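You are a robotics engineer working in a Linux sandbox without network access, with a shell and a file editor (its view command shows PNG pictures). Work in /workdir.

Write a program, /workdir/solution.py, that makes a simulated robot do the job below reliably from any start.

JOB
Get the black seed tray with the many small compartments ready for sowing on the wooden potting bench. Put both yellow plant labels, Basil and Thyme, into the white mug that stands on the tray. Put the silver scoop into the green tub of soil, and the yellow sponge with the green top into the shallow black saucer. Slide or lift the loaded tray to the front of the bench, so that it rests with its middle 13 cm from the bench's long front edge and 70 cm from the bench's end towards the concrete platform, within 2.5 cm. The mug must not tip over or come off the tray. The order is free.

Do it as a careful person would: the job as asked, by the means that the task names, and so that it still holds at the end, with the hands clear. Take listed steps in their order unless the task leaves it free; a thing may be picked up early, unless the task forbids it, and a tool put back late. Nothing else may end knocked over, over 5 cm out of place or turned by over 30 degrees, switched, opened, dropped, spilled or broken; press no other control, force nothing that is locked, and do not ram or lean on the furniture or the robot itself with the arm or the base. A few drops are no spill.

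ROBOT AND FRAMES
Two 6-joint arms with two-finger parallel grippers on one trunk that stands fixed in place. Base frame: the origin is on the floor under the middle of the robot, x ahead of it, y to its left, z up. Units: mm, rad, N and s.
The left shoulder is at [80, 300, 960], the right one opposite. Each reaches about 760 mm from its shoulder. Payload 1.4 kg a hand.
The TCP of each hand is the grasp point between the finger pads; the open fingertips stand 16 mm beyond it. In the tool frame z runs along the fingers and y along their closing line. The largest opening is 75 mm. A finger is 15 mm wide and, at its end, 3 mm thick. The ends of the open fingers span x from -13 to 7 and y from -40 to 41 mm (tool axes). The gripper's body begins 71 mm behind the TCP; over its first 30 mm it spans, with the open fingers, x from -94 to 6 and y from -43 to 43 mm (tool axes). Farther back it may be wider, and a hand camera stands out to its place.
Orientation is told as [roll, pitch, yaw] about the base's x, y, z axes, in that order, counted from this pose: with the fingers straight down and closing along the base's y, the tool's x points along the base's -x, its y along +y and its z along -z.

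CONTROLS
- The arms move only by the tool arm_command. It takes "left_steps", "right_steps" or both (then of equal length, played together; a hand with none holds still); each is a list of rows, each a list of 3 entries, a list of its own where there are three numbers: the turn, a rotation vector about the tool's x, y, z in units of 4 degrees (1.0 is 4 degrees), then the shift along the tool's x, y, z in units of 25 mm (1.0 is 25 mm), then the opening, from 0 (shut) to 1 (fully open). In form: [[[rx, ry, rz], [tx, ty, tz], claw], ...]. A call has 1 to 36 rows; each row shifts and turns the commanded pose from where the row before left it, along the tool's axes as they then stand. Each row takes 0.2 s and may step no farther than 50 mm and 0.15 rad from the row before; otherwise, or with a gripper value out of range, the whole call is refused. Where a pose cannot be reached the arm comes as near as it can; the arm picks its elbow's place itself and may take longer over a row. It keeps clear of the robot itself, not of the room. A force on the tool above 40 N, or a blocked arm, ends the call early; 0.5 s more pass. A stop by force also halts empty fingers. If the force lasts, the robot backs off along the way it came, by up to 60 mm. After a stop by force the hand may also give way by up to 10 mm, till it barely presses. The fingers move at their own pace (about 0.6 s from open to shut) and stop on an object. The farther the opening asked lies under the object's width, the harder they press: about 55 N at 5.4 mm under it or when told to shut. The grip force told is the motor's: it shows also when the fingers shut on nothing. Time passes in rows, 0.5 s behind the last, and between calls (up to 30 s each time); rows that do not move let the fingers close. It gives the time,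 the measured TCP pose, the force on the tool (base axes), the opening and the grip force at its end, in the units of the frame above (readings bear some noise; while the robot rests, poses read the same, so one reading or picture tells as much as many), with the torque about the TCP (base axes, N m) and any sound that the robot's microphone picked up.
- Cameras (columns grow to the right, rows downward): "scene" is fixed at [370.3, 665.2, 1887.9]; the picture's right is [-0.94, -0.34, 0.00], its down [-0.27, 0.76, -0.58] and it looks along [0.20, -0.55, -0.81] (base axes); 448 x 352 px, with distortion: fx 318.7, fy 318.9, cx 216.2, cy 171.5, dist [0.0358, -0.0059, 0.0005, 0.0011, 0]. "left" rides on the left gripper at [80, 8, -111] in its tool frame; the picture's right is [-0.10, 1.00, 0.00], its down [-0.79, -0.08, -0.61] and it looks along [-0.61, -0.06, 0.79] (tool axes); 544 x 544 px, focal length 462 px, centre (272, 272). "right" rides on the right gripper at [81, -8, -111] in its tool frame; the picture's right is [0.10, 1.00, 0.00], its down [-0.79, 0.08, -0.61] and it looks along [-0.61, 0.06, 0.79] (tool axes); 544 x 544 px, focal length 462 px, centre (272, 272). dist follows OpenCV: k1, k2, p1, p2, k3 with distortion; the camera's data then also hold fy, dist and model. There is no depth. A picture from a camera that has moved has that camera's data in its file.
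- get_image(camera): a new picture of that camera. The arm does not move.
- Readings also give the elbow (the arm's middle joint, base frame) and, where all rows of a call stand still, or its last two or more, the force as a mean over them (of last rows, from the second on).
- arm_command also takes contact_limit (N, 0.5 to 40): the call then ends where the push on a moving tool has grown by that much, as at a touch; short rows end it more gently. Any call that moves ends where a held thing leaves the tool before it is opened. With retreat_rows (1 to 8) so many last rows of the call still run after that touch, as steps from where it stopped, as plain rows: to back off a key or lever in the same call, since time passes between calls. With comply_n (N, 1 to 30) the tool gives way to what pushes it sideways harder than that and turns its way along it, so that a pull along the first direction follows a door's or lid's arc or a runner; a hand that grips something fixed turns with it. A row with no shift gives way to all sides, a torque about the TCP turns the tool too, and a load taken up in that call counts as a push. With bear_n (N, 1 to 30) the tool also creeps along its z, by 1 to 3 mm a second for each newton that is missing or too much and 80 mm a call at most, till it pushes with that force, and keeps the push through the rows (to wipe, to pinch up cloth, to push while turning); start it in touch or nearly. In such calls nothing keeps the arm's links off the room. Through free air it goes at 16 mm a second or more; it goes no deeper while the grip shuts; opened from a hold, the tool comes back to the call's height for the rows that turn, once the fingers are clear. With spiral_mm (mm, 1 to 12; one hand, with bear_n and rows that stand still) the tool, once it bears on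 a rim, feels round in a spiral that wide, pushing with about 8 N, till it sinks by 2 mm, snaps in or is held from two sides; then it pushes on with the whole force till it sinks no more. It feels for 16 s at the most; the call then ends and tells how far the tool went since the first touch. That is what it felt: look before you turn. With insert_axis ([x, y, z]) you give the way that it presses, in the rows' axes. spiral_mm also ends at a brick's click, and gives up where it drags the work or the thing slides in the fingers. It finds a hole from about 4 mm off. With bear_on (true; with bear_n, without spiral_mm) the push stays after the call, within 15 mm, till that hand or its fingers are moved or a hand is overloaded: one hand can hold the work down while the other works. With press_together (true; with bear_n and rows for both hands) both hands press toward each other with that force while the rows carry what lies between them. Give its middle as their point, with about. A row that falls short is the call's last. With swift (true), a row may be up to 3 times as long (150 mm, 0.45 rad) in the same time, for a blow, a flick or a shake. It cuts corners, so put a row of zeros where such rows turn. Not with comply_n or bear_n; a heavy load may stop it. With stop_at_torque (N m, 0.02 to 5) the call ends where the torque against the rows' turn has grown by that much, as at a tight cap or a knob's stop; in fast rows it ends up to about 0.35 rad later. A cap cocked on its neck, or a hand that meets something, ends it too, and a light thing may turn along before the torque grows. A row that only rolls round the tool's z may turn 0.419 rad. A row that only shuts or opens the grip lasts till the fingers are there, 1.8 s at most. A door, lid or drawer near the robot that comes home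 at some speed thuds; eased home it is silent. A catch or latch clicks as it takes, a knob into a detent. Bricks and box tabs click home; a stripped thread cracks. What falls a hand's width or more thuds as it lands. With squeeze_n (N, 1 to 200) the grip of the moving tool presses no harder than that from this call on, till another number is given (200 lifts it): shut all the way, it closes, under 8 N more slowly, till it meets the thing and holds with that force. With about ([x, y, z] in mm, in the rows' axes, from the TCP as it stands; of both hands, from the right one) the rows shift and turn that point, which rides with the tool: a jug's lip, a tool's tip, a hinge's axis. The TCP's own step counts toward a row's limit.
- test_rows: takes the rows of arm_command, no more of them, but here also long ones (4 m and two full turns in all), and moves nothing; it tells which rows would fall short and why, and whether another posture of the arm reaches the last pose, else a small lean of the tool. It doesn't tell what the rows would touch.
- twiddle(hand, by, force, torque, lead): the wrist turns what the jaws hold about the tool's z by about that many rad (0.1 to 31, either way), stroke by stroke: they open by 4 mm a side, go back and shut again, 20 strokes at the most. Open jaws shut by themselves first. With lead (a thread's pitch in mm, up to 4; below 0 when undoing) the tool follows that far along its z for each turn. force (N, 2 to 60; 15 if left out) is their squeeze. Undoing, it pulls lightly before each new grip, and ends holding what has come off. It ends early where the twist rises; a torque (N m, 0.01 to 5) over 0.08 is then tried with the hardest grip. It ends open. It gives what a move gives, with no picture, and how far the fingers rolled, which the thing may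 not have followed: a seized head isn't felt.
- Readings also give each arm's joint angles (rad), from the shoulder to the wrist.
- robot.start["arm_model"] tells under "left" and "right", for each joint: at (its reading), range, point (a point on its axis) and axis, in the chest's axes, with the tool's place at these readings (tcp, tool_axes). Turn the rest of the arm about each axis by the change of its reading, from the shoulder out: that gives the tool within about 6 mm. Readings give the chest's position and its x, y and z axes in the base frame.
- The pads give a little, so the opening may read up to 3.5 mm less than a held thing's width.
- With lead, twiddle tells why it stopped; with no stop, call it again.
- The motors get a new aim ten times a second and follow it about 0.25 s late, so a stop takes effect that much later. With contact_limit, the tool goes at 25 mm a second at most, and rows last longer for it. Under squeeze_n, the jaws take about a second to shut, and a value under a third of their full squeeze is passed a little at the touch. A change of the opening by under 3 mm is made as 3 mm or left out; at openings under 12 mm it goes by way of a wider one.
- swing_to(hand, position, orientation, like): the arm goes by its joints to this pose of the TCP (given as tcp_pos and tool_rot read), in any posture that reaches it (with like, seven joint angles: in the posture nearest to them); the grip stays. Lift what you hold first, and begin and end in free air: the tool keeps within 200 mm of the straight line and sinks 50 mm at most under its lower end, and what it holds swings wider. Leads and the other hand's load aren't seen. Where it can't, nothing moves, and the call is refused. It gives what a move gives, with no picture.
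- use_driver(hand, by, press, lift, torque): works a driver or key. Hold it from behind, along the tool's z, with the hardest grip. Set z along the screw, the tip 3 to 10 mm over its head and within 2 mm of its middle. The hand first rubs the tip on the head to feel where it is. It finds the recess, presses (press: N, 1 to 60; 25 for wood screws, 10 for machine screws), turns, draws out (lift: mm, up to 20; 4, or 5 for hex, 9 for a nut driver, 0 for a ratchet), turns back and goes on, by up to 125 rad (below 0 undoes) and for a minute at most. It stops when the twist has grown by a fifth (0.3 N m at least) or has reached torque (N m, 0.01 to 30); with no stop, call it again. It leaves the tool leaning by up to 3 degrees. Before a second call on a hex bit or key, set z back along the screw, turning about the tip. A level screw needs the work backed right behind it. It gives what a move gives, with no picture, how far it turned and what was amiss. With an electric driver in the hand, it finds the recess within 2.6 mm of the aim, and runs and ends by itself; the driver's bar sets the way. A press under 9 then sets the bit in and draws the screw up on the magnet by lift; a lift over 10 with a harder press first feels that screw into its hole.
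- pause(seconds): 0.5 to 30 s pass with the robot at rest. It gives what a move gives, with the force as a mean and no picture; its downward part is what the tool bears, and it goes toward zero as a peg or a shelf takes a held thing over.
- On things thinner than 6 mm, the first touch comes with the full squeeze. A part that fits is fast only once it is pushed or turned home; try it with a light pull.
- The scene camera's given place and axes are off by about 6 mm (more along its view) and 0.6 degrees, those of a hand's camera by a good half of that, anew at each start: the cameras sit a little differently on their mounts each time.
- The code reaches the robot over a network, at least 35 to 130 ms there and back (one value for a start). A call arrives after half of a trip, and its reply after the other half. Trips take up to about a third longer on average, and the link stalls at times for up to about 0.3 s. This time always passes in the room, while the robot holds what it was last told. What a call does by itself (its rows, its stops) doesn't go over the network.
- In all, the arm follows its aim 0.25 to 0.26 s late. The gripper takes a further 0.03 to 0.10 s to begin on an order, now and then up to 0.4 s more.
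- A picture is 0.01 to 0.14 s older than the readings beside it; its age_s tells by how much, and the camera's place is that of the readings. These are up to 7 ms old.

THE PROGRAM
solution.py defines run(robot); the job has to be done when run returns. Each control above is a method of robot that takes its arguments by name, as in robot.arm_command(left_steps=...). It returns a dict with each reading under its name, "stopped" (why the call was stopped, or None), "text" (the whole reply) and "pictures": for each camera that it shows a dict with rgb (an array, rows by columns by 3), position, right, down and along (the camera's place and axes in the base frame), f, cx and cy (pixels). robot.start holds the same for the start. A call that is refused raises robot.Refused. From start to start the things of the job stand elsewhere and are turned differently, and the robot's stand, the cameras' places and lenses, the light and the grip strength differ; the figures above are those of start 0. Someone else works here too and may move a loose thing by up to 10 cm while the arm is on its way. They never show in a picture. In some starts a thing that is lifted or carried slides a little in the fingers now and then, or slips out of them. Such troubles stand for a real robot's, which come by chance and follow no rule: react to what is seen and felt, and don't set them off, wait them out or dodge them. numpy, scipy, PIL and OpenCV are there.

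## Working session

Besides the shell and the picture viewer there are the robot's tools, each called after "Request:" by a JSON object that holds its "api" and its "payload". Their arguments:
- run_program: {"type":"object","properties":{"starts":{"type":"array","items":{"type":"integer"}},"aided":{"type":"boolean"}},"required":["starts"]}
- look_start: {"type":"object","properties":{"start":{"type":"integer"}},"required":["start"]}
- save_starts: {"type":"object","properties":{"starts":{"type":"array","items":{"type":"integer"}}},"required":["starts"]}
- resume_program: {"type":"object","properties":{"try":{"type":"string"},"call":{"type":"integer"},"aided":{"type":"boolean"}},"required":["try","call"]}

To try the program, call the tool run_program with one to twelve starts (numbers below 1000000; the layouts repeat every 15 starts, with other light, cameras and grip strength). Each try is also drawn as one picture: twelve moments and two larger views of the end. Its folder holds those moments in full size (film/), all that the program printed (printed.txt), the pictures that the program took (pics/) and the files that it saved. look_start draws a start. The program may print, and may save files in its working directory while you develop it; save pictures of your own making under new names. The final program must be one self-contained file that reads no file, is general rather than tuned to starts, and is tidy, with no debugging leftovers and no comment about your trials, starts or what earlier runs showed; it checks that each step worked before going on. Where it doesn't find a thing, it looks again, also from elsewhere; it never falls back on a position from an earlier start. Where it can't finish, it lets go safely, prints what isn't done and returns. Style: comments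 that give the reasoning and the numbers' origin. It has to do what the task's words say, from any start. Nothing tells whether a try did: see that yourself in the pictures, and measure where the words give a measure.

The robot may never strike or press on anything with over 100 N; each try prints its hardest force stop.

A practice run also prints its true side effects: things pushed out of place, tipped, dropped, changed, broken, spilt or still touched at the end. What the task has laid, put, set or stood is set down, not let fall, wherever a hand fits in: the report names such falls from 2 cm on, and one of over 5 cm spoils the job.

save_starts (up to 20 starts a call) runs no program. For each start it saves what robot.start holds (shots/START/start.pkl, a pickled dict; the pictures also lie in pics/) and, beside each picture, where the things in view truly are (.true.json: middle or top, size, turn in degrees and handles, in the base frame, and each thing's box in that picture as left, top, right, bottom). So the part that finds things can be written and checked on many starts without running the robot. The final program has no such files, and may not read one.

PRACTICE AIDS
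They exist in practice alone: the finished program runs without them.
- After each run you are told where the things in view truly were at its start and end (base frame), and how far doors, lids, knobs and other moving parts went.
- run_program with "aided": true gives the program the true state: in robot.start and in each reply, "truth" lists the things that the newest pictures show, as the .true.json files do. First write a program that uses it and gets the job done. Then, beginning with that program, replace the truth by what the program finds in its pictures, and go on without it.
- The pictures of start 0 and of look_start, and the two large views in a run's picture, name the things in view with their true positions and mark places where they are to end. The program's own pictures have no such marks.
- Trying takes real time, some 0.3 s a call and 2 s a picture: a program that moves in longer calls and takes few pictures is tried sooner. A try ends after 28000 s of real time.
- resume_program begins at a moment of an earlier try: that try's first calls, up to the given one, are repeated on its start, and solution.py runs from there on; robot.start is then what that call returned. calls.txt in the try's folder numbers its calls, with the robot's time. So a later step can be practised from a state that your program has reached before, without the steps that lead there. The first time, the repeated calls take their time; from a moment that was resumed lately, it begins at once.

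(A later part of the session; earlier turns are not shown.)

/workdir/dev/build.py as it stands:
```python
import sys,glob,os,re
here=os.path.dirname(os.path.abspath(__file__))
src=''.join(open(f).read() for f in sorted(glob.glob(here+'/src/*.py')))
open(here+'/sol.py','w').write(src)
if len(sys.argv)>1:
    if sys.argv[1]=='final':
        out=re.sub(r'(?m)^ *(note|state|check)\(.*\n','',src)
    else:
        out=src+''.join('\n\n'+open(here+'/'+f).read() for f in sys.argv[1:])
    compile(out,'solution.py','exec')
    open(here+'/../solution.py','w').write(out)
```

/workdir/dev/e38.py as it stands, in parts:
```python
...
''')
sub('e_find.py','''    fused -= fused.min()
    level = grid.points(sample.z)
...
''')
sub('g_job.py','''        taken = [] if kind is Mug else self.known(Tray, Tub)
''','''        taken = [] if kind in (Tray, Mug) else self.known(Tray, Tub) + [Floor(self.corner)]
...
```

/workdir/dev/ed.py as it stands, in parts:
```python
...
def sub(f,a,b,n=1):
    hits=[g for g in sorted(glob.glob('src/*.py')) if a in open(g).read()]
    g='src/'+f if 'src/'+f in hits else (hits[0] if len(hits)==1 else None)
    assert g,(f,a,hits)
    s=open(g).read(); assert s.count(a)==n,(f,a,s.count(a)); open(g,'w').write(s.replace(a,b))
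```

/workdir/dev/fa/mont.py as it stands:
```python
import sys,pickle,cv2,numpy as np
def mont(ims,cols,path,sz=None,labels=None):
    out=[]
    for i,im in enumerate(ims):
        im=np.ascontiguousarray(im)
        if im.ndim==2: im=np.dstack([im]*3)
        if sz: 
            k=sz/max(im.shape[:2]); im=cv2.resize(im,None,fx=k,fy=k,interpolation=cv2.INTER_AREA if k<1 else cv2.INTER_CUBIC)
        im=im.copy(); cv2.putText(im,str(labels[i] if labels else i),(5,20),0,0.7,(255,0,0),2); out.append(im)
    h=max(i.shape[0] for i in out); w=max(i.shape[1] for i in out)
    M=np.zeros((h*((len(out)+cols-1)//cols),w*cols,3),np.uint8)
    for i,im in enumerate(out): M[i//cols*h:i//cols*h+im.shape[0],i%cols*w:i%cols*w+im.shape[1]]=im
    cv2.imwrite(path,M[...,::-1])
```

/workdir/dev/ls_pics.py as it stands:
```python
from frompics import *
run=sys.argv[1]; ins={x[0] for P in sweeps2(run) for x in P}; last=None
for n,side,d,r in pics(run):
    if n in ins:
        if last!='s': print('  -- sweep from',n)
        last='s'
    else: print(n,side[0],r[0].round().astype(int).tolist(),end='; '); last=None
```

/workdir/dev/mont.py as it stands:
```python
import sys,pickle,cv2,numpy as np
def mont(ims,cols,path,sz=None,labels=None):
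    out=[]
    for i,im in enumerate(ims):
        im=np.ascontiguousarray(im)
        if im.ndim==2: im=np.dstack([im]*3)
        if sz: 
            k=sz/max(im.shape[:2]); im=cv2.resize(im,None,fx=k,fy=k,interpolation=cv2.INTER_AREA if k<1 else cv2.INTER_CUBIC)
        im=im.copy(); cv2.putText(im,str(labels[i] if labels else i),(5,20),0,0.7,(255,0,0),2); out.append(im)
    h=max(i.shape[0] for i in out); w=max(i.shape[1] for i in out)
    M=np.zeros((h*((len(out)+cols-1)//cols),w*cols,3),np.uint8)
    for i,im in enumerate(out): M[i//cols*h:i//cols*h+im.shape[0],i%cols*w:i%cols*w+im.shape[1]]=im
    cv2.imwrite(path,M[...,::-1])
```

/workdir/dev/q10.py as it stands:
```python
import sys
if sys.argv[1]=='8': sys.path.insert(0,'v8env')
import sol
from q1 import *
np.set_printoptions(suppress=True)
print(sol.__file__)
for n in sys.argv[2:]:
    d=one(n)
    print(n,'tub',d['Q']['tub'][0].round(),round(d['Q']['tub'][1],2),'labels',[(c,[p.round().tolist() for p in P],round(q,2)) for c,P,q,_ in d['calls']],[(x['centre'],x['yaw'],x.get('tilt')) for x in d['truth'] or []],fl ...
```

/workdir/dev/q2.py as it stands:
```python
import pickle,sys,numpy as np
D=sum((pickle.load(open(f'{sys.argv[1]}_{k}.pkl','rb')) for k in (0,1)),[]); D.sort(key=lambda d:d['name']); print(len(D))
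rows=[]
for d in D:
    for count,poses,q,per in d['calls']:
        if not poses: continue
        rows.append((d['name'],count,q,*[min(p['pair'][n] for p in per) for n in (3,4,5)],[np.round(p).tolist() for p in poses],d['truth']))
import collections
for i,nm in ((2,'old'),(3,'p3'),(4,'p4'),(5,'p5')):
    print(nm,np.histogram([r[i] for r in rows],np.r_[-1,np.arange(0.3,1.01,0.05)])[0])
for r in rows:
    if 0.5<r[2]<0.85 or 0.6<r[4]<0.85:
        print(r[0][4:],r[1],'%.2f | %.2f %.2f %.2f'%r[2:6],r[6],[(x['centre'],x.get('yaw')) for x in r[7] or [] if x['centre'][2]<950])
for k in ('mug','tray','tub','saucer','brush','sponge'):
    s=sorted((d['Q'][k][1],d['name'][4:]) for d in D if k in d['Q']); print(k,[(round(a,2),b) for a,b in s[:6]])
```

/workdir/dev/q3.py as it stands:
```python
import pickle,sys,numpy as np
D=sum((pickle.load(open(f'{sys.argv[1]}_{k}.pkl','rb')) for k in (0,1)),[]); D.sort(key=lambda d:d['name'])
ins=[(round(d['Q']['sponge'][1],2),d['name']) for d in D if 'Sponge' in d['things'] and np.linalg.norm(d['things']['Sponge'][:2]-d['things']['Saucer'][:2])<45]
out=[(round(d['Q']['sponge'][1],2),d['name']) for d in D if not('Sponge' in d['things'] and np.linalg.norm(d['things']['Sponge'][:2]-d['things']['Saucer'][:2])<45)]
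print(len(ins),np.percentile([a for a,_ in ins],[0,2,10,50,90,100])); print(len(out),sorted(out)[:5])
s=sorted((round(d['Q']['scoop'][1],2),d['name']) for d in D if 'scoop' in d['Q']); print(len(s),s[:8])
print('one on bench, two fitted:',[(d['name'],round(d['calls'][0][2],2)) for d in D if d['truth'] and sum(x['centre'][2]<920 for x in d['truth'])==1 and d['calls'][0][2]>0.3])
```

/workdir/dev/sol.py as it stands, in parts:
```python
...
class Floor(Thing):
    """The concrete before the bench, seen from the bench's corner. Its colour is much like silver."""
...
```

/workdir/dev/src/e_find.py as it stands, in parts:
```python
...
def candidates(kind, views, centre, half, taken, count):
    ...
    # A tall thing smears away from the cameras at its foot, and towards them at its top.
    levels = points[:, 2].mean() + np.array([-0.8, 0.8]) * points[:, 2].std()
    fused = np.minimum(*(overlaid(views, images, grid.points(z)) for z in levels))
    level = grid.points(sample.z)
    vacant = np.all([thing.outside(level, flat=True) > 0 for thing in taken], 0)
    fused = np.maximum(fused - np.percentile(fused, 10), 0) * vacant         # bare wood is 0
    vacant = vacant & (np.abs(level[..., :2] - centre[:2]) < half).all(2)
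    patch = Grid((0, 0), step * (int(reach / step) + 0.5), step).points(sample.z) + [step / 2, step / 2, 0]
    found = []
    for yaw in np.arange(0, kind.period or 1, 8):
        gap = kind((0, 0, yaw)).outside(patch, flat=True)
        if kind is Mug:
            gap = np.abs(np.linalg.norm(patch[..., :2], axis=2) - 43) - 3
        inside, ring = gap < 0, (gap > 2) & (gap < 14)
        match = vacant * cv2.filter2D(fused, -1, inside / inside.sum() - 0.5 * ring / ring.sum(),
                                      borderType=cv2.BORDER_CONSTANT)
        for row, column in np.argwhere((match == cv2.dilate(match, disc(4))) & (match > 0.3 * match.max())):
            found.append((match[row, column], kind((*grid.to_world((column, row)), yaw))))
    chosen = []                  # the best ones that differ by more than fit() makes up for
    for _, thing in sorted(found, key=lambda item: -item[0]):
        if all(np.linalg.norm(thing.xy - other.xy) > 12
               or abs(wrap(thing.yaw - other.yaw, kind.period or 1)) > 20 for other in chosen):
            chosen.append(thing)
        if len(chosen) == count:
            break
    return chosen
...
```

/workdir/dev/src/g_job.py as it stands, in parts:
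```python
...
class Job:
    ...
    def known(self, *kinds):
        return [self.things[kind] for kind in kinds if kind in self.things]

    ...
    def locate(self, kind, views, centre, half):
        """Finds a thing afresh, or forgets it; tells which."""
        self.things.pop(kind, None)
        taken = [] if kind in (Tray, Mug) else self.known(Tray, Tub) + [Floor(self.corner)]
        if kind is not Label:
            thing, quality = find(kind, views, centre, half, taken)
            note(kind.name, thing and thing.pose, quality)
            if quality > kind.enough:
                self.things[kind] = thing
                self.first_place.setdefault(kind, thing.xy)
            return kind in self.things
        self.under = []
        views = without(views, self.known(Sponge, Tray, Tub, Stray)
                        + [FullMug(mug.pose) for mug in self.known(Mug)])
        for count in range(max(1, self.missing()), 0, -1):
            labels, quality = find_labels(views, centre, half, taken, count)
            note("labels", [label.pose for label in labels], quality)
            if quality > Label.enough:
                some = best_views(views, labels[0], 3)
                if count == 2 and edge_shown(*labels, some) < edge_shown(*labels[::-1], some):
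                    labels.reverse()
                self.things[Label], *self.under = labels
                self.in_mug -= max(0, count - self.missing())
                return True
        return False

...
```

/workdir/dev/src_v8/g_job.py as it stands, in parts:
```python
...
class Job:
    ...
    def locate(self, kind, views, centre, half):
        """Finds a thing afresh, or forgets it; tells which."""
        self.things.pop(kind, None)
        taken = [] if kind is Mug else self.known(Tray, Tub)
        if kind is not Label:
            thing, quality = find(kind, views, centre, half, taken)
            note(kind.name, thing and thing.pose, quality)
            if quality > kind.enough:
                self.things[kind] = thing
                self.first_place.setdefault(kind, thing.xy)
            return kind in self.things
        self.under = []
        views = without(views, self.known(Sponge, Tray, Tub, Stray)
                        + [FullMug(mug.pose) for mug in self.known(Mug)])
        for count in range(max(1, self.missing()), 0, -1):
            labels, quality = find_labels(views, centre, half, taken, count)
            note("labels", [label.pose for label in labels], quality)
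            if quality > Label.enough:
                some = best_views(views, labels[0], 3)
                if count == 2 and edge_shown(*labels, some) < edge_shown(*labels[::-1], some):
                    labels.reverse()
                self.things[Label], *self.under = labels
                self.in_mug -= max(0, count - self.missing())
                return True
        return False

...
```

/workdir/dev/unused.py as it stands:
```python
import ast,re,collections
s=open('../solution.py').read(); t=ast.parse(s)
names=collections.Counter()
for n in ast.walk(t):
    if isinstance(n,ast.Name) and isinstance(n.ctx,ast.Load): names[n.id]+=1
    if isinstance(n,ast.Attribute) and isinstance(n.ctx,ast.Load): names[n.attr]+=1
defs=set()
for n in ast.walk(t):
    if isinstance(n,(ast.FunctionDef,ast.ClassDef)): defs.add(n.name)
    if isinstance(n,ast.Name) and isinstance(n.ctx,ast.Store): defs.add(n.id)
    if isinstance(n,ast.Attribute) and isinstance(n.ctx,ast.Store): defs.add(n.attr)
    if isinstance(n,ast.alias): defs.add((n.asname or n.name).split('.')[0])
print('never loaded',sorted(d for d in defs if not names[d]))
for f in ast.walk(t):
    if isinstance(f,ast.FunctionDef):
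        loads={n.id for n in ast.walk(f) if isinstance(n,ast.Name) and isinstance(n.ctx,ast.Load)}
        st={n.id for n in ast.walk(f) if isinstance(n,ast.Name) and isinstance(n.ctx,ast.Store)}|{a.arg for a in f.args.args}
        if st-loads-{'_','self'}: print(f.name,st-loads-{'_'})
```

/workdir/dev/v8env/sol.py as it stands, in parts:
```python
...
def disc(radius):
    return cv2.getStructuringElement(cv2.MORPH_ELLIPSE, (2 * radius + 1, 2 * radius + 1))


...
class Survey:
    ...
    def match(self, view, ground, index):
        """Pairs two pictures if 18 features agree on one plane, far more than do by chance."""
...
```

```bash
cd /workdir/dev; python3 - <<'E'
from ed import sub
sub('g_job.py','''        taken = [] if kind in (Tray, Mug) else self.known(Tray, Tub) + [Floor(self.corner)]
''','''        taken = [] if kind is Mug else self.known(Tray, Tub)
        if kind is Scoop:
            taken.append(Floor(self.corner))
''')
sub('e_find.py','''    found = []
    for yaw in np.arange(0, kind.period or 1, 8):''','''    found, least = [], 0.3 if kind is Scoop else 0.6         # other bright things may outshine the scoop
    for yaw in np.arange(0, kind.period or 1, 8):''')
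sub('e_find.py','''        for row, column in np.argwhere((match == cv2.dilate(match, disc(4))) & (match > 0.3 * match.max())):
''','''        peaks = (match == cv2.dilate(match, disc(4))) & (match > least * match.max())
        for row, column in np.argwhere(peaks):
''')
E
python3 build.py; sed -n '/^def candidates/,/^def find(/p' src/e_find.py; N="015_start35_1 017_start31_2 017_start31_3 017_start32_3 017_start32_4"; M="017_start34_1 017_start34_4 047_start125_0 030_start95_2"
(python3 q10.py 9 $N > o1.txt 2>&1 & python3 q10.py 9 $M > o2.txt 2>&1; wait); cat o1.txt o2.txt
```

```text
def candidates(kind, views, centre, half, taken, count):
    """The places where a kind's ground plan best matches all pictures laid over each other,
    leaving out those that other things have taken."""
    sample = kind((0, 0, 0))
    points = np.vstack(sample.bodies())
    reach = np.linalg.norm(points[:, :2], axis=1).max() + 15
    step = 2.0 if kind in (Label, Mug) else 4.0
    grid = Grid(centre, np.add(half, reach), step)
    images = [blur(evidence(view, kind), 1.5) for view in views]
    # A tall thing smears away from the cameras at its foot, and towards them at its top.
    levels = points[:, 2].mean() + np.array([-0.8, 0.8]) * points[:, 2].std()
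    fused = np.minimum(*(overlaid(views, images, grid.points(z)) for z in levels))
    level = grid.points(sample.z)
    vacant = np.all([thing.outside(level, flat=True) > 0 for thing in taken], 0)
    fused = np.maximum(fused - np.percentile(fused, 10), 0) * vacant         # bare wood is 0
    vacant = vacant & (np.abs(level[..., :2] - centre[:2]) < half).all(2)
    patch = Grid((0, 0), step * (int(reach / step) + 0.5), step).points(sample.z) + [step / 2, step / 2, 0]
    found, least = [], 0.3 if kind is Scoop else 0.6         # other bright things may outshine the scoop
    for yaw in np.arange(0, kind.period or 1, 8):
        gap = kind((0, 0, yaw)).outside(patch, flat=True)
        if kind is Mug:
            gap = np.abs(np.linalg.norm(patch[..., :2], axis=2) - 43) - 3
        inside, ring = gap < 0, (gap > 2) & (gap < 14)
        match = vacant * cv2.filter2D(fused, -1, inside / inside.sum() - 0.5 * ring / ring.sum(),
                                      borderType=cv2.BORDER_CONSTANT)
        peaks = (match == cv2.dilate(match, disc(4))) & (match > least * match.max())
        for row, column in np.argwhere(peaks):
            found.append((match[row, column], kind((*grid.to_world((column, row)), yaw))))
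    chosen = []                  # the best ones that differ by more than fit() makes up for
    for _, thing in sorted(found, key=lambda item: -item[0]):
        if all(np.linalg.norm(thing.xy - other.xy) > 12
               or abs(wrap(thing.yaw - other.yaw, kind.period or 1)) > 20 for other in chosen):
            chosen.append(thing)
        if len(chosen) == count:
            break
    return chosen


def find(kind, views, centre, half, taken):
/workdir/dev/sol.py
015_start35_1 tub [665. 415.   0.] 0.81 labels [(2, [[597.0, -142.0, 30.0], [771.0, 80.0, -72.0]], 0.0), (1, [[597.0, -142.0, 30.0]], 0.97)] [([567.0, 53.0, 976.0], -23.0, 52), ([599.0, -132.0, 881.0], -59.0, 0)]
017_start31_2 tub [696. 414.   0.] 0.87 labels [(2, [[560.0, -166.0, 90.0], [832.0, 71.0, 153.0]], 0.98), (1, [[560.0, -166.0, 90.0]], 0.98)] [([560.0, -170.0, 881.0], 0.0, 0), ([744.0, 7.0, 933.0], -29.0, 86)]
017_start31_3 tub [697. 414.   0.] 0.84 labels [(2, [[863.0, 45.0, 171.0], [723.0, -432.0, 152.0]], 0.0), (1, [[863.0, 45.0, 171.0]], 0.87)] [([864.0, 39.0, 881.0], -100.0, 180), ([744.0, 7.0, 933.0], -28.0, 88)]
017_start32_3 tub [679. 424.   0.] 0.81 labels [(2, [[450.0, -61.0, -11.0], [636.0, -355.0, 14.0]], 0.0), (1, [[450.0, -61.0, -11.0]], 0.96)] [([447.0, -63.0, 881.0], -101.0, 0), ([622.0, 41.0, 975.0], 51.0, 129)]
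017_start32_4 tub [678. 423.   0.] 0.81 labels [(2, [[449.0, -61.0, -11.0], [827.0, 137.0, -64.0]], 0.0), (1, [[449.0, -61.0, -11.0]], 0.97)] [([447.0, -63.0, 881.0], -101.0, 0), ([622.0, 41.0, 975.0], 51.0, 129)]
/workdir/dev/sol.py
017_start34_1 tub [643. 420.   0.] 0.78 labels [(2, [[510.0, -164.0, 92.0], [604.0, -58.0, 0.0]], 0.86), (1, [[510.0, -164.0, 92.0]], 0.98)] [([510.0, -170.0, 881.0], 1.0, 0), ([592.0, -66.0, 894.0], 85.0, 143)]
017_start34_4 tub [644. 420.   0.] 0.79 labels [(2, [[604.0, -57.0, 1.0], [724.0, -125.0, 114.0]], 0.71), (1, [[724.0, -125.0, 114.0]], 0.96)] [([722.0, -133.0, 881.0], 23.0, 0), ([592.0, -66.0, 894.0], 86.0, 144)]
047_start125_0 tub [665. 415.   0.] 0.79 labels [(2, [[500.0, -200.0, 97.0], [508.0, -177.0, 89.0]], 0.98), (1, [[500.0, -200.0, 97.0]], 0.78)] []
030_start95_2 tub [665. 417.   0.] 0.66 labels [(2, [[504.0, -482.0, 171.0], [769.0, 445.0, 88.0]], 0.0), (1, [[501.0, -492.0, 153.0]], 0.0)] []
```

```bash
cd /workdir/dev; (python3 q1.py 0 qc > o1.txt 2>&1 & python3 q1.py 1 qc > o2.txt 2>&1; wait); cat o1.txt o2.txt; python3 q9.py qb qc; echo ---; python3 q9.py qa qc | grep -v -e Tub -e Brush;  python3 q2.py qc | tail -6; python3 q3.py qc
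```

```text
Still running in the background as job /tmp/bash_jobs.1000/2ccdaa4f68d4 (pid 26184).
```

```bash
cat /tmp/bash_jobs.1000/2ccdaa4f68d4/stdout /tmp/bash_jobs.1000/2ccdaa4f68d4/stderr
```

```text
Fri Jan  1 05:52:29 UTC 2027
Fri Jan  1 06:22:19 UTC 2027
306 306
015_start35_1 labels [[597.0, -142.0, 30.0], [608.0, -193.0, -58.0]] 0.97 [[597.0, -142.0, 30.0]] 0.97
015_start38_1 Brush [ 542. -546.   91.] [ 542. -550.   91.] 0.74 0.71
017_start31_2 labels [[560.0, -166.0, 90.0], [840.0, 83.0, 133.0]] 0.98 [[560.0, -166.0, 90.0], [832.0, 71.0, 153.0]] 0.98
017_start32_3 labels [[502.0, -42.0, -134.0], [450.0, -61.0, -11.0]] 0.81 [[450.0, -61.0, -11.0]] 0.96
017_start32_4 labels [[505.0, -45.0, -139.0], [449.0, -61.0, -11.0]] 0.84 [[449.0, -61.0, -11.0]] 0.97
030_start95_2 Brush [ 495. -612.  126.] [ 475. -583.  130.] 0.5 0.4
---
300 306
015_start35_1 labels [[597.0, -142.0, 30.0], [601.0, -194.0, -68.0]] 0.97 [[597.0, -142.0, 30.0]] 0.97
017_start31_2 labels [[560.0, -166.0, 90.0]] 0.97 [[560.0, -166.0, 90.0], [832.0, 71.0, 153.0]] 0.98
017_start31_3 labels [] 0.0 [[863.0, 45.0, 171.0]] 0.87
017_start32_3 labels [[450.0, -61.0, -11.0], [518.0, -75.0, 168.0]] 0.77 [[450.0, -61.0, -11.0]] 0.96
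017_start32_4 labels [[517.0, -75.0, 169.0], [449.0, -61.0, -11.0]] 0.76 [[449.0, -61.0, -11.0]] 0.97
017_start34_1 labels [[510.0, -164.0, 92.0], [603.0, -54.0, 7.0]] 0.83 [[510.0, -164.0, 92.0], [604.0, -58.0, 0.0]] 0.86
017_start34_4 labels [[724.0, -125.0, 114.0], [635.0, -84.0, 74.0]] 0.78 [[724.0, -125.0, 114.0]] 0.96
029_start90_0 Scoop [754. 140.  26.] [491. 395.  91.] 0.18 0.43
040_start106_1 Scoop [536. 357. -96.] [532. 390.  93.] 0.27 0.3
043_start23_0 Mug None [631.39609182  39.0917813    0.        ] (array([701.89609182,  17.7167813 ,   0.        ]), 0.022359591664075452) (array([631.39609182,  39.0917813 ,   0.        ]), 0.2170516152702466)
043_start23_0 labels [] 0.73 [[525.0, -225.0, 90.0], [514.0, -166.0, 90.0]] 0.91
mug [(0.18, 'start83_0'), (0.19, 'start31_2'), (0.21, 'start83_2'), (0.22, 'start23_0'), (0.23, 'start31_1'), (0.23, 'start31_1')]
tray [(0.55, 'start106_2'), (0.57, 'start83_5'), (0.58, 'start37_0'), (0.59, 'start106_0'), (0.59, 'start92_0'), (0.6, 'start106_1')]
tub [(0.58, 'start92_1'), (0.58, 'start107_1'), (0.6, 'start40_2'), (0.6, 'start106_5'), (0.61, 'start123_2'), (0.62, 'start93_1')]
saucer [(0.56, 'start76_3'), (0.56, 'start76_5'), (0.56, 'start31_2'), (0.57, 'start76_4'), (0.57, 'start16_1'), (0.57, 'start76_2')]
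brush [(0.4, 'start95_2'), (0.64, 'start67_0'), (0.65, 'start21_2'), (0.65, 'start36_2'), (0.66, 'start44_3'), (0.66, 'start81_1')]
sponge [(0.43, 'start57_2'), (0.44, 'start71_1'), (0.45, 'start51_1'), (0.46, 'start78_1'), (0.46, 'start95_2'), (0.46, 'start79_5')]
183 [0.43  0.46  0.492 0.57  0.61  0.73 ]
123 [(0.69, '017_start34_4'), (0.7, '015_start35_6'), (0.72, '017_start34_3'), (0.74, '015_start35_4'), (0.79, '017_start34_1')]
196 [(0.3, '040_start106_1'), (0.32, '040_start106_0'), (0.33, '023_start67_0'), (0.33, '047_start123_0'), (0.34, '026_start81_0'), (0.35, '047_start125_0'), (0.35, '047_start125_1'), (0.36, '015_start44_1')]
one on bench, two fitted: [('017_start31_2', 0.98)]
```

```bash
cd /workdir/dev; python3 build.py final; python3 unused.py; awk 'length>110' ../solution.py; rm -rf src_v9; cp -r src src_v9; cp ../solution.py solution_v9.py; md5sum ../solution.py; diff solution_v8.py ../solution.py
```

```text
never loaded ['_']
f879ce9db5100708c30b503e36466fa6  ../solution.py
740a741,745
> class Floor(Thing):
>     """The concrete before the bench, seen from the bench's corner. Its colour is much like silver."""
>     blocks = [(-500, 500, 1500, 1, -BENCH_Z)]
> 
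> 
1162d1166
<     fused -= fused.min()
1163a1168,1170
>     vacant = np.all([thing.outside(level, flat=True) > 0 for thing in taken], 0)
>     fused = np.maximum(fused - np.percentile(fused, 10), 0) * vacant         # bare wood is 0
>     vacant = vacant & (np.abs(level[..., :2] - centre[:2]) < half).all(2)
1165,1167c1172
<     found, vacant = [], (np.abs(level[..., :2] - centre[:2]) < half).all(2)
<     for thing in taken:
<         vacant &= thing.outside(level, flat=True) > 0
---
>     found, least = [], 0.3 if kind is Scoop else 0.6         # other bright things may outshine the scoop
1175c1180,1181
<         for row, column in np.argwhere((match == cv2.dilate(match, disc(4))) & (match > 0.6 * match.max())):
---
>         peaks = (match == cv2.dilate(match, disc(4))) & (match > least * match.max())
>         for row, column in np.argwhere(peaks):
1188c1194,1195
<     """The best match of a kind within half of centre, and its agreement."""
---
>     """The best match of a kind within half of centre, and its agreement. The scoop's blade may mirror
>     the wood all over; so more places are tried for it, and its handle counts as much as the whole."""
1190c1197
<     for guess in candidates(kind, views, centre, half, taken, 4):
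---
>     for guess in candidates(kind, views, centre, half, taken, 12 if kind is Scoop else 4):
1193a1201,1202
>         if kind is Scoop:
>             quality = (quality + agreement([Handle(things[0].pose)], some)) / 2
1700a1710,1711
>         if kind is Scoop:
>             taken.append(Floor(self.corner))
2114c2125
<     for _ in range(12):
---
>     for _ in range(24):
2118c2129
<             steps = [step for step in undone if tries[step] < 4]
---
>             steps = [step for step in undone if tries[step] < 8]
```

Request:
{"api": "run_program", "payload": {"starts": [127,128,129,130,131,132]}}

```text
start 127: the program ran to its end; ended at 517 s after 245 calls; force stops 0; side effects: none; picture: runs/048_start127/film.png
truly, at the start (base frame, mm): plant label middle [511.0, -268.0, 883.0], turned 3.0 degrees; enamel mug middle [578.0, -55.0, 970.0], turned 0.0 degrees; plant label middle [494.0, -295.0, 881.0], turned -75.0 degrees; soil scoop middle [479.0, 242.0, 901.0], turned 89.0 degrees; green soil tub middle [665.0, 337.0, 926.0], turned 168.0 degrees; sponge middle [679.0, -244.0, 896.0]; black pot saucer middle [630.0, -450.0, 892.0], turned 0.0 degrees; seed tray middle [583.0, -10.0, 905.0], turned 6.0 degrees; potting bench top top [760.0, -230.0, 880.0], turned -90.0 degrees; hand brush middle [540.0, -650.0, 919.0], turned -88.0 degrees; right potting bench drawer middle [680.0, -552.0, 741.0], slid to -0.0 (shut 0.0, open 385.0)
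truly, at the end (base frame, mm): plant label middle [563.0, -217.0, 976.0], turned -93.0 degrees; enamel mug middle [581.0, -219.0, 970.0], turned 0.0 degrees; plant label middle [560.0, -219.0, 978.0], turned -78.0 degrees; soil scoop middle [678.0, 369.0, 952.0], turned 72.0 degrees; green soil tub middle [665.0, 337.0, 926.0], turned 168.0 degrees; sponge middle [633.0, -451.0, 900.0]; black pot saucer middle [630.0, -450.0, 892.0], turned 0.0 degrees; seed tray middle [584.0, -175.0, 905.0], turned 6.0 degrees; hand brush middle [540.0, -650.0, 919.0], turned -88.0 degrees
truly, parts that move: right potting bench drawer slides from 0 (shut) to 385 (open) mm: -0 at the start, -0 to -0 on the way, -0 at the end; left potting bench drawer slides from 0 (shut) to 385 (open) mm: 0 at the start, 0 to 0 on the way, 0 at the end; small spray bottle trigger turns from 0 (shut) to 20 (open) degrees: -0 at the start, -0 to -0 on the way, -0 at the end; desk fan speed dial turns from 0 (shut) to 120 (open) degrees: 0 at the start, 0 to 0 on the way, 0 at the end
The job is done.

start 128: the program ran to its end; ended at 524 s after 244 calls; force stops 0; side effects: none; picture: runs/048_start128/film.png
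truly, at the start (base frame, mm): plant label middle [509.0, -170.0, 883.0], turned -2.0 degrees; enamel mug middle [645.0, 35.0, 970.0], turned 0.0 degrees; plant label middle [520.0, -230.0, 881.0], turned 0.0 degrees; soil scoop middle [495.0, 390.0, 901.0], turned 90.0 degrees; green soil tub middle [650.0, 410.0, 926.0], turned 0.0 degrees; sponge middle [650.0, -200.0, 896.0]; black pot saucer middle [630.0, -350.0, 892.0], turned 0.0 degrees; seed tray middle [650.0, 80.0, 905.0], turned 6.0 degrees; potting bench top top [760.0, -130.0, 880.0], turned -90.0 degrees; hand brush middle [540.0, -550.0, 919.0], turned -88.0 degrees; left potting bench drawer middle [680.0, 193.0, 741.0], slid to 0.0 (shut 0.0, open 385.0); right potting bench drawer middle [680.0, -452.0, 741.0], slid to -0.0 (shut 0.0, open 385.0)
truly, at the end (base frame, mm): plant label middle [572.0, -125.0, 977.0], turned -82.0 degrees; enamel mug middle [588.0, -120.0, 970.0], turned 4.0 degrees; plant label middle [569.0, -121.0, 977.0], turned -86.0 degrees; soil scoop middle [638.0, 443.0, 952.0], turned 99.0 degrees; green soil tub middle [650.0, 410.0, 926.0], turned 0.0 degrees; sponge middle [631.0, -350.0, 900.0]; black pot saucer middle [630.0, -350.0, 892.0], turned 0.0 degrees; seed tray middle [591.0, -75.0, 905.0], turned 8.0 degrees; hand brush middle [540.0, -550.0, 919.0], turned -88.0 degrees
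truly, parts that move: left potting bench drawer slides from 0 (shut) to 385 (open) mm: 0 at the start, 0 to 0 on the way, 0 at the end; right potting bench drawer slides from 0 (shut) to 385 (open) mm: -0 at the start, -0 to -0 on the way, -0 at the end; desk fan vanes turns from 0 (shut) to 180 (open) degrees: 0 at the start, 0 to 0 on the way, 0 at the end; small spray bottle trigger turns from 0 (shut) to 20 (open) degrees: -0 at the start, -0 to -0 on the way, -0 at the end; desk fan speed dial turns from 0 (shut) to 120 (open) degrees: 0 at the start, 0 to 0 on the way, 0 at the end
The job is done.

start 129: the program ran to its end; ended at 830 s after 389 calls; force stops 0; side effects: none; picture: runs/048_start129/film.png
truly, at the start (base frame, mm): plant label middle [562.0, -170.0, 883.0], turned 3.0 degrees; enamel mug middle [630.0, 54.0, 970.0], turned 0.0 degrees; plant label middle [545.0, -223.0, 881.0], turned -16.0 degrees; soil scoop middle [545.0, 390.0, 901.0], turned 90.0 degrees; green soil tub middle [710.0, 370.0, 926.0], turned 1.0 degrees; sponge middle [706.0, -110.0, 896.0]; black pot saucer middle [680.0, -350.0, 892.0], turned 0.0 degrees; seed tray middle [635.0, 99.0, 905.0], turned 6.0 degrees; potting bench top top [810.0, -130.0, 880.0], turned -90.0 degrees; hand brush middle [590.0, -550.0, 919.0], turned -88.0 degrees; left potting bench drawer middle [730.0, 193.0, 741.0], slid to 0.0 (shut 0.0, open 385.0); right potting bench drawer middle [730.0, -452.0, 741.0], slid to -0.0 (shut 0.0, open 385.0)
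truly, at the end (base frame, mm): enamel mug middle [633.0, -130.0, 970.0], turned 8.0 degrees; plant label middle [613.0, -131.0, 977.0], turned -111.0 degrees; soil scoop middle [705.0, 409.0, 953.0], turned 115.0 degrees; green soil tub middle [710.0, 370.0, 926.0], turned 1.0 degrees; sponge middle [676.0, -355.0, 900.0]; black pot saucer middle [680.0, -350.0, 892.0], turned 0.0 degrees; seed tray middle [629.0, -80.0, 905.0], turned 14.0 degrees; potting bench top top [810.0, -130.0, 880.0], turned -90.0 degrees; hand brush middle [590.0, -554.0, 919.0], turned -88.0 degrees
truly, parts that move: left potting bench drawer slides from 0 (shut) to 385 (open) mm: 0 at the start, 0 to 0 on the way, 0 at the end; right potting bench drawer slides from 0 (shut) to 385 (open) mm: -0 at the start, -0 to -0 on the way, -0 at the end; small spray bottle trigger turns from 0 (shut) to 20 (open) degrees: -0 at the start, -0 to -0 on the way, -0 at the end; desk fan speed dial turns from 0 (shut) to 120 (open) degrees: 0 at the start, 0 to 0 on the way, 0 at the end
Looking again, as the left arm was stopped: stopped in row 10 (left hand): the held thing left the tool; the commanded pose is now the measured one.
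Looking again, as the tray did not arrive.
The job is done.

start 130: the program ran to its end; ended at 572 s after 266 calls; force stops 0; side effects: none; picture: runs/048_start130/film.png
truly, at the start (base frame, mm): plant label middle [509.0, -120.0, 883.0], turned -2.0 degrees; enamel mug middle [645.0, 85.0, 970.0], turned 0.0 degrees; plant label middle [520.0, -180.0, 881.0], turned 0.0 degrees; soil scoop middle [495.0, 440.0, 901.0], turned 90.0 degrees; green soil tub middle [650.0, 460.0, 926.0], turned 0.0 degrees; sponge middle [650.0, -150.0, 896.0]; black pot saucer middle [630.0, -300.0, 892.0], turned 0.0 degrees; seed tray middle [650.0, 130.0, 905.0], turned 6.0 degrees; potting bench top top [760.0, -80.0, 880.0], turned -90.0 degrees; hand brush middle [540.0, -500.0, 919.0], turned -88.0 degrees; left potting bench drawer middle [680.0, 243.0, 741.0], slid to 0.0 (shut 0.0, open 385.0); right potting bench drawer middle [680.0, -402.0, 741.0], slid to -0.0 (shut 0.0, open 385.0)
truly, at the end (base frame, mm): plant label middle [568.0, -72.0, 977.0], turned -101.0 degrees; enamel mug middle [586.0, -71.0, 970.0], turned 2.0 degrees; plant label middle [566.0, -68.0, 977.0], turned -102.0 degrees; soil scoop middle [637.0, 494.0, 952.0], turned 101.0 degrees; green soil tub middle [650.0, 460.0, 926.0], turned 0.0 degrees; sponge middle [638.0, -300.0, 900.0]; black pot saucer middle [630.0, -300.0, 892.0], turned 0.0 degrees; seed tray middle [589.0, -25.0, 905.0], turned 8.0 degrees; potting bench top top [760.0, -80.0, 880.0], turned -90.0 degrees; hand brush middle [540.0, -500.0, 919.0], turned -88.0 degrees
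truly, parts that move: left potting bench drawer slides from 0 (shut) to 385 (open) mm: 0 at the start, 0 to 0 on the way, 0 at the end; right potting bench drawer slides from 0 (shut) to 385 (open) mm: -0 at the start, -0 to -0 on the way, -0 at the end; desk fan speed dial turns from 0 (shut) to 120 (open) degrees: 0 at the start, 0 to 0 on the way, 0 at the end; small spray bottle trigger turns from 0 (shut) to 20 (open) degrees: -0 at the start, -0 to -0 on the way, -0 at the end
The job is done.

start 131: the program ran to its end; ended at 539 s after 250 calls; force stops 0; side effects: none; picture: runs/048_start131/film.png
truly, at the start (base frame, mm): plant label middle [510.0, -170.0, 884.0], turned 0.0 degrees; enamel mug middle [595.0, 43.0, 970.0], turned 0.0 degrees; plant label middle [519.0, -202.0, 881.0], turned 6.0 degrees; soil scoop middle [490.0, 443.0, 901.0], turned 86.0 degrees; green soil tub middle [678.0, 423.0, 926.0], turned -179.0 degrees; sponge middle [693.0, -132.0, 896.0]; black pot saucer middle [630.0, -350.0, 892.0], turned 0.0 degrees; seed tray middle [600.0, 88.0, 905.0], turned 6.0 degrees; potting bench top top [760.0, -130.0, 880.0], turned -90.0 degrees; hand brush middle [540.0, -550.0, 919.0], turned -88.0 degrees; left potting bench drawer middle [680.0, 193.0, 741.0], slid to 0.0 (shut 0.0, open 385.0); right potting bench drawer middle [680.0, -452.0, 741.0], slid to -0.0 (shut 0.0, open 385.0)
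truly, at the end (base frame, mm): plant label middle [570.0, -129.0, 977.0], turned -14.0 degrees; enamel mug middle [583.0, -125.0, 970.0], turned -1.0 degrees; plant label middle [560.0, -124.0, 982.0], turned -63.0 degrees; soil scoop middle [669.0, 456.0, 952.0], turned 102.0 degrees; green soil tub middle [678.0, 423.0, 926.0], turned -179.0 degrees; sponge middle [630.0, -348.0, 900.0]; black pot saucer middle [630.0, -350.0, 892.0], turned 0.0 degrees; seed tray middle [589.0, -80.0, 905.0], turned 5.0 degrees; hand brush middle [540.0, -550.0, 919.0], turned -88.0 degrees
truly, parts that move: left potting bench drawer slides from 0 (shut) to 385 (open) mm: 0 at the start, 0 to 0 on the way, 0 at the end; right potting bench drawer slides from 0 (shut) to 385 (open) mm: -0 at the start, -0 to -0 on the way, -0 at the end; desk fan vanes turns from 0 (shut) to 180 (open) degrees: 0 at the start, 0 to 0 on the way, 0 at the end; desk fan speed dial turns from 0 (shut) to 120 (open) degrees: 0 at the start, 0 to 0 on the way, 0 at the end; small spray bottle trigger turns from 0 (shut) to 20 (open) degrees: -0 at the start, -0 to -0 on the way, -0 at the end
The job is done.

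start 132: the program ran to its end; ended at 594 s after 277 calls; force stops 0; side effects: none; picture: runs/048_start132/film.png
truly, at the start (base frame, mm): plant label middle [510.0, -170.0, 883.0], turned 0.0 degrees; enamel mug middle [645.0, 35.0, 970.0], turned 0.0 degrees; plant label middle [552.0, -164.0, 881.0], turned 145.0 degrees; soil scoop middle [495.0, 390.0, 901.0], turned 90.0 degrees; green soil tub middle [658.0, 458.0, 926.0], turned 79.0 degrees; sponge middle [676.0, -192.0, 896.0]; black pot saucer middle [630.0, -350.0, 892.0], turned 0.0 degrees; seed tray middle [650.0, 80.0, 905.0], turned 6.0 degrees; potting bench top top [760.0, -130.0, 880.0], turned -90.0 degrees; hand brush middle [540.0, -550.0, 919.0], turned -88.0 degrees; left potting bench drawer middle [680.0, 193.0, 741.0], slid to 0.0 (shut 0.0, open 385.0); right potting bench drawer middle [680.0, -452.0, 741.0], slid to -0.0 (shut 0.0, open 385.0)
truly, at the end (base frame, mm): plant label middle [568.0, -126.0, 976.0], turned -67.0 degrees; enamel mug middle [587.0, -127.0, 970.0], turned 1.0 degrees; plant label middle [573.0, -136.0, 980.0], turned -52.0 degrees; soil scoop middle [645.0, 492.0, 952.0], turned 100.0 degrees; green soil tub middle [658.0, 458.0, 926.0], turned 79.0 degrees; sponge middle [637.0, -350.0, 900.0]; black pot saucer middle [630.0, -350.0, 892.0], turned 0.0 degrees; seed tray middle [591.0, -78.0, 905.0], turned 7.0 degrees; potting bench top top [760.0, -130.0, 880.0], turned -90.0 degrees; hand brush middle [540.0, -550.0, 919.0], turned -88.0 degrees
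truly, parts that move: left potting bench drawer slides from 0 (shut) to 385 (open) mm: 0 at the start, 0 to 0 on the way, 0 at the end; right potting bench drawer slides from 0 (shut) to 385 (open) mm: -0 at the start, -0 to -0 on the way, -0 at the end; desk fan speed dial turns from 0 (shut) to 120 (open) degrees: 0 at the start, 0 to 0 on the way, 0 at the end; desk fan vanes turns from 0 (shut) to 180 (open) degrees: 0 at the start, 0 to 0 on the way, 0 at the end; small spray bottle trigger turns from 0 (shut) to 20 (open) degrees: -0 at the start, -0 to -0 on the way, -0 at the end
The job is done.
```

```bash
cd /workdir/dev; cat mugs.py; python3 mugs.py 048_start129:633:-130; python3 ls_pics.py 048_start129; echo; grep -n -i -B1 -A1 "left the tool" ../runs/048_start129/calls.txt | cut -c1-250
```

```text
# the last pictures of a run that look down into the mug; arguments: run:x:y ...
from frompics import *
from mont import mont
ims=[];lab=[]
for a in sys.argv[1:]:
    run,x,y=a.split(':'); p=np.array([float(x)-16,float(y),1000]); got=[]
    for n,side,d,reading in list(pics(run))[-30:]:
        v=View(d,side,reading,75.0); u=v.project(p); ray=p-v.c
        if (u>40).all() and (u<504).all() and v.free[int(u[1]),int(u[0])]:
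            got.append((ray[2]/np.linalg.norm(ray),n,v,u.astype(int),np.linalg.norm(ray)))
    got=sorted(got,key=lambda g:g[0])[:5]
    for _,n,v,u,dist in got:
        h=int(462*75/dist); im=cv2.copyMakeBorder(v.rgb,h,h,h,h,0)[u[1]:u[1]+2*h,u[0]:u[0]+2*h]; ims.append(im); lab.append(run.split('start')[1]+' '+str(n))
    for _ in range(5-len(got)): ims.append(np.zeros((10,10,3),np.uint8)); lab.append('')
mont(ims,5,'b.png',260,lab)
  -- sweep from 8
69 r [635, -98, 963]; 77 r [676, -96, 918]; 82 r [676, -97, 967]; 86 r [653, -345, 954]; 87 r [653, -345, 954]; 100 r [613, -344, 966]; 107 r [524, -130, 962]; 113 r [545, -128, 904]; 118 r [545, -128, 953]; 123 r [596, 75, 1145]; 124 l [453, 215, 1216]; 136 l [453, 215, 1217]; 140 r [524, -171, 963]; 145 r [540, -180, 902]; 150 r [541, -179, 950]; 153 r [585, 68, 1160]; 154 l [453, 216, 1216]; 163 l [453, 216, 1216]; 173 l [513, 447, 961]; 182 l [543, 459, 905];   -- sweep from 194
249 l [520, 447, 960]; 255 l [553, 459, 904]; 262 r [503, 242, 1099]; 275 r [503, 242, 1098]; 282 l [545, 198, 970]; 289 l [590, 203, 921]; 300 l [515, 34, 1079]; 303 l [504, -9, 1080]; 307 l [567, -7, 1072];   -- sweep from 311
362 r [422, -4, 1002]; 371 r [452, 7, 943]; 380 r [478, -134, 1114]; 382 r [518, -86, 1111]; 385 r [527, -111, 1106];   -- sweep from 389
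```

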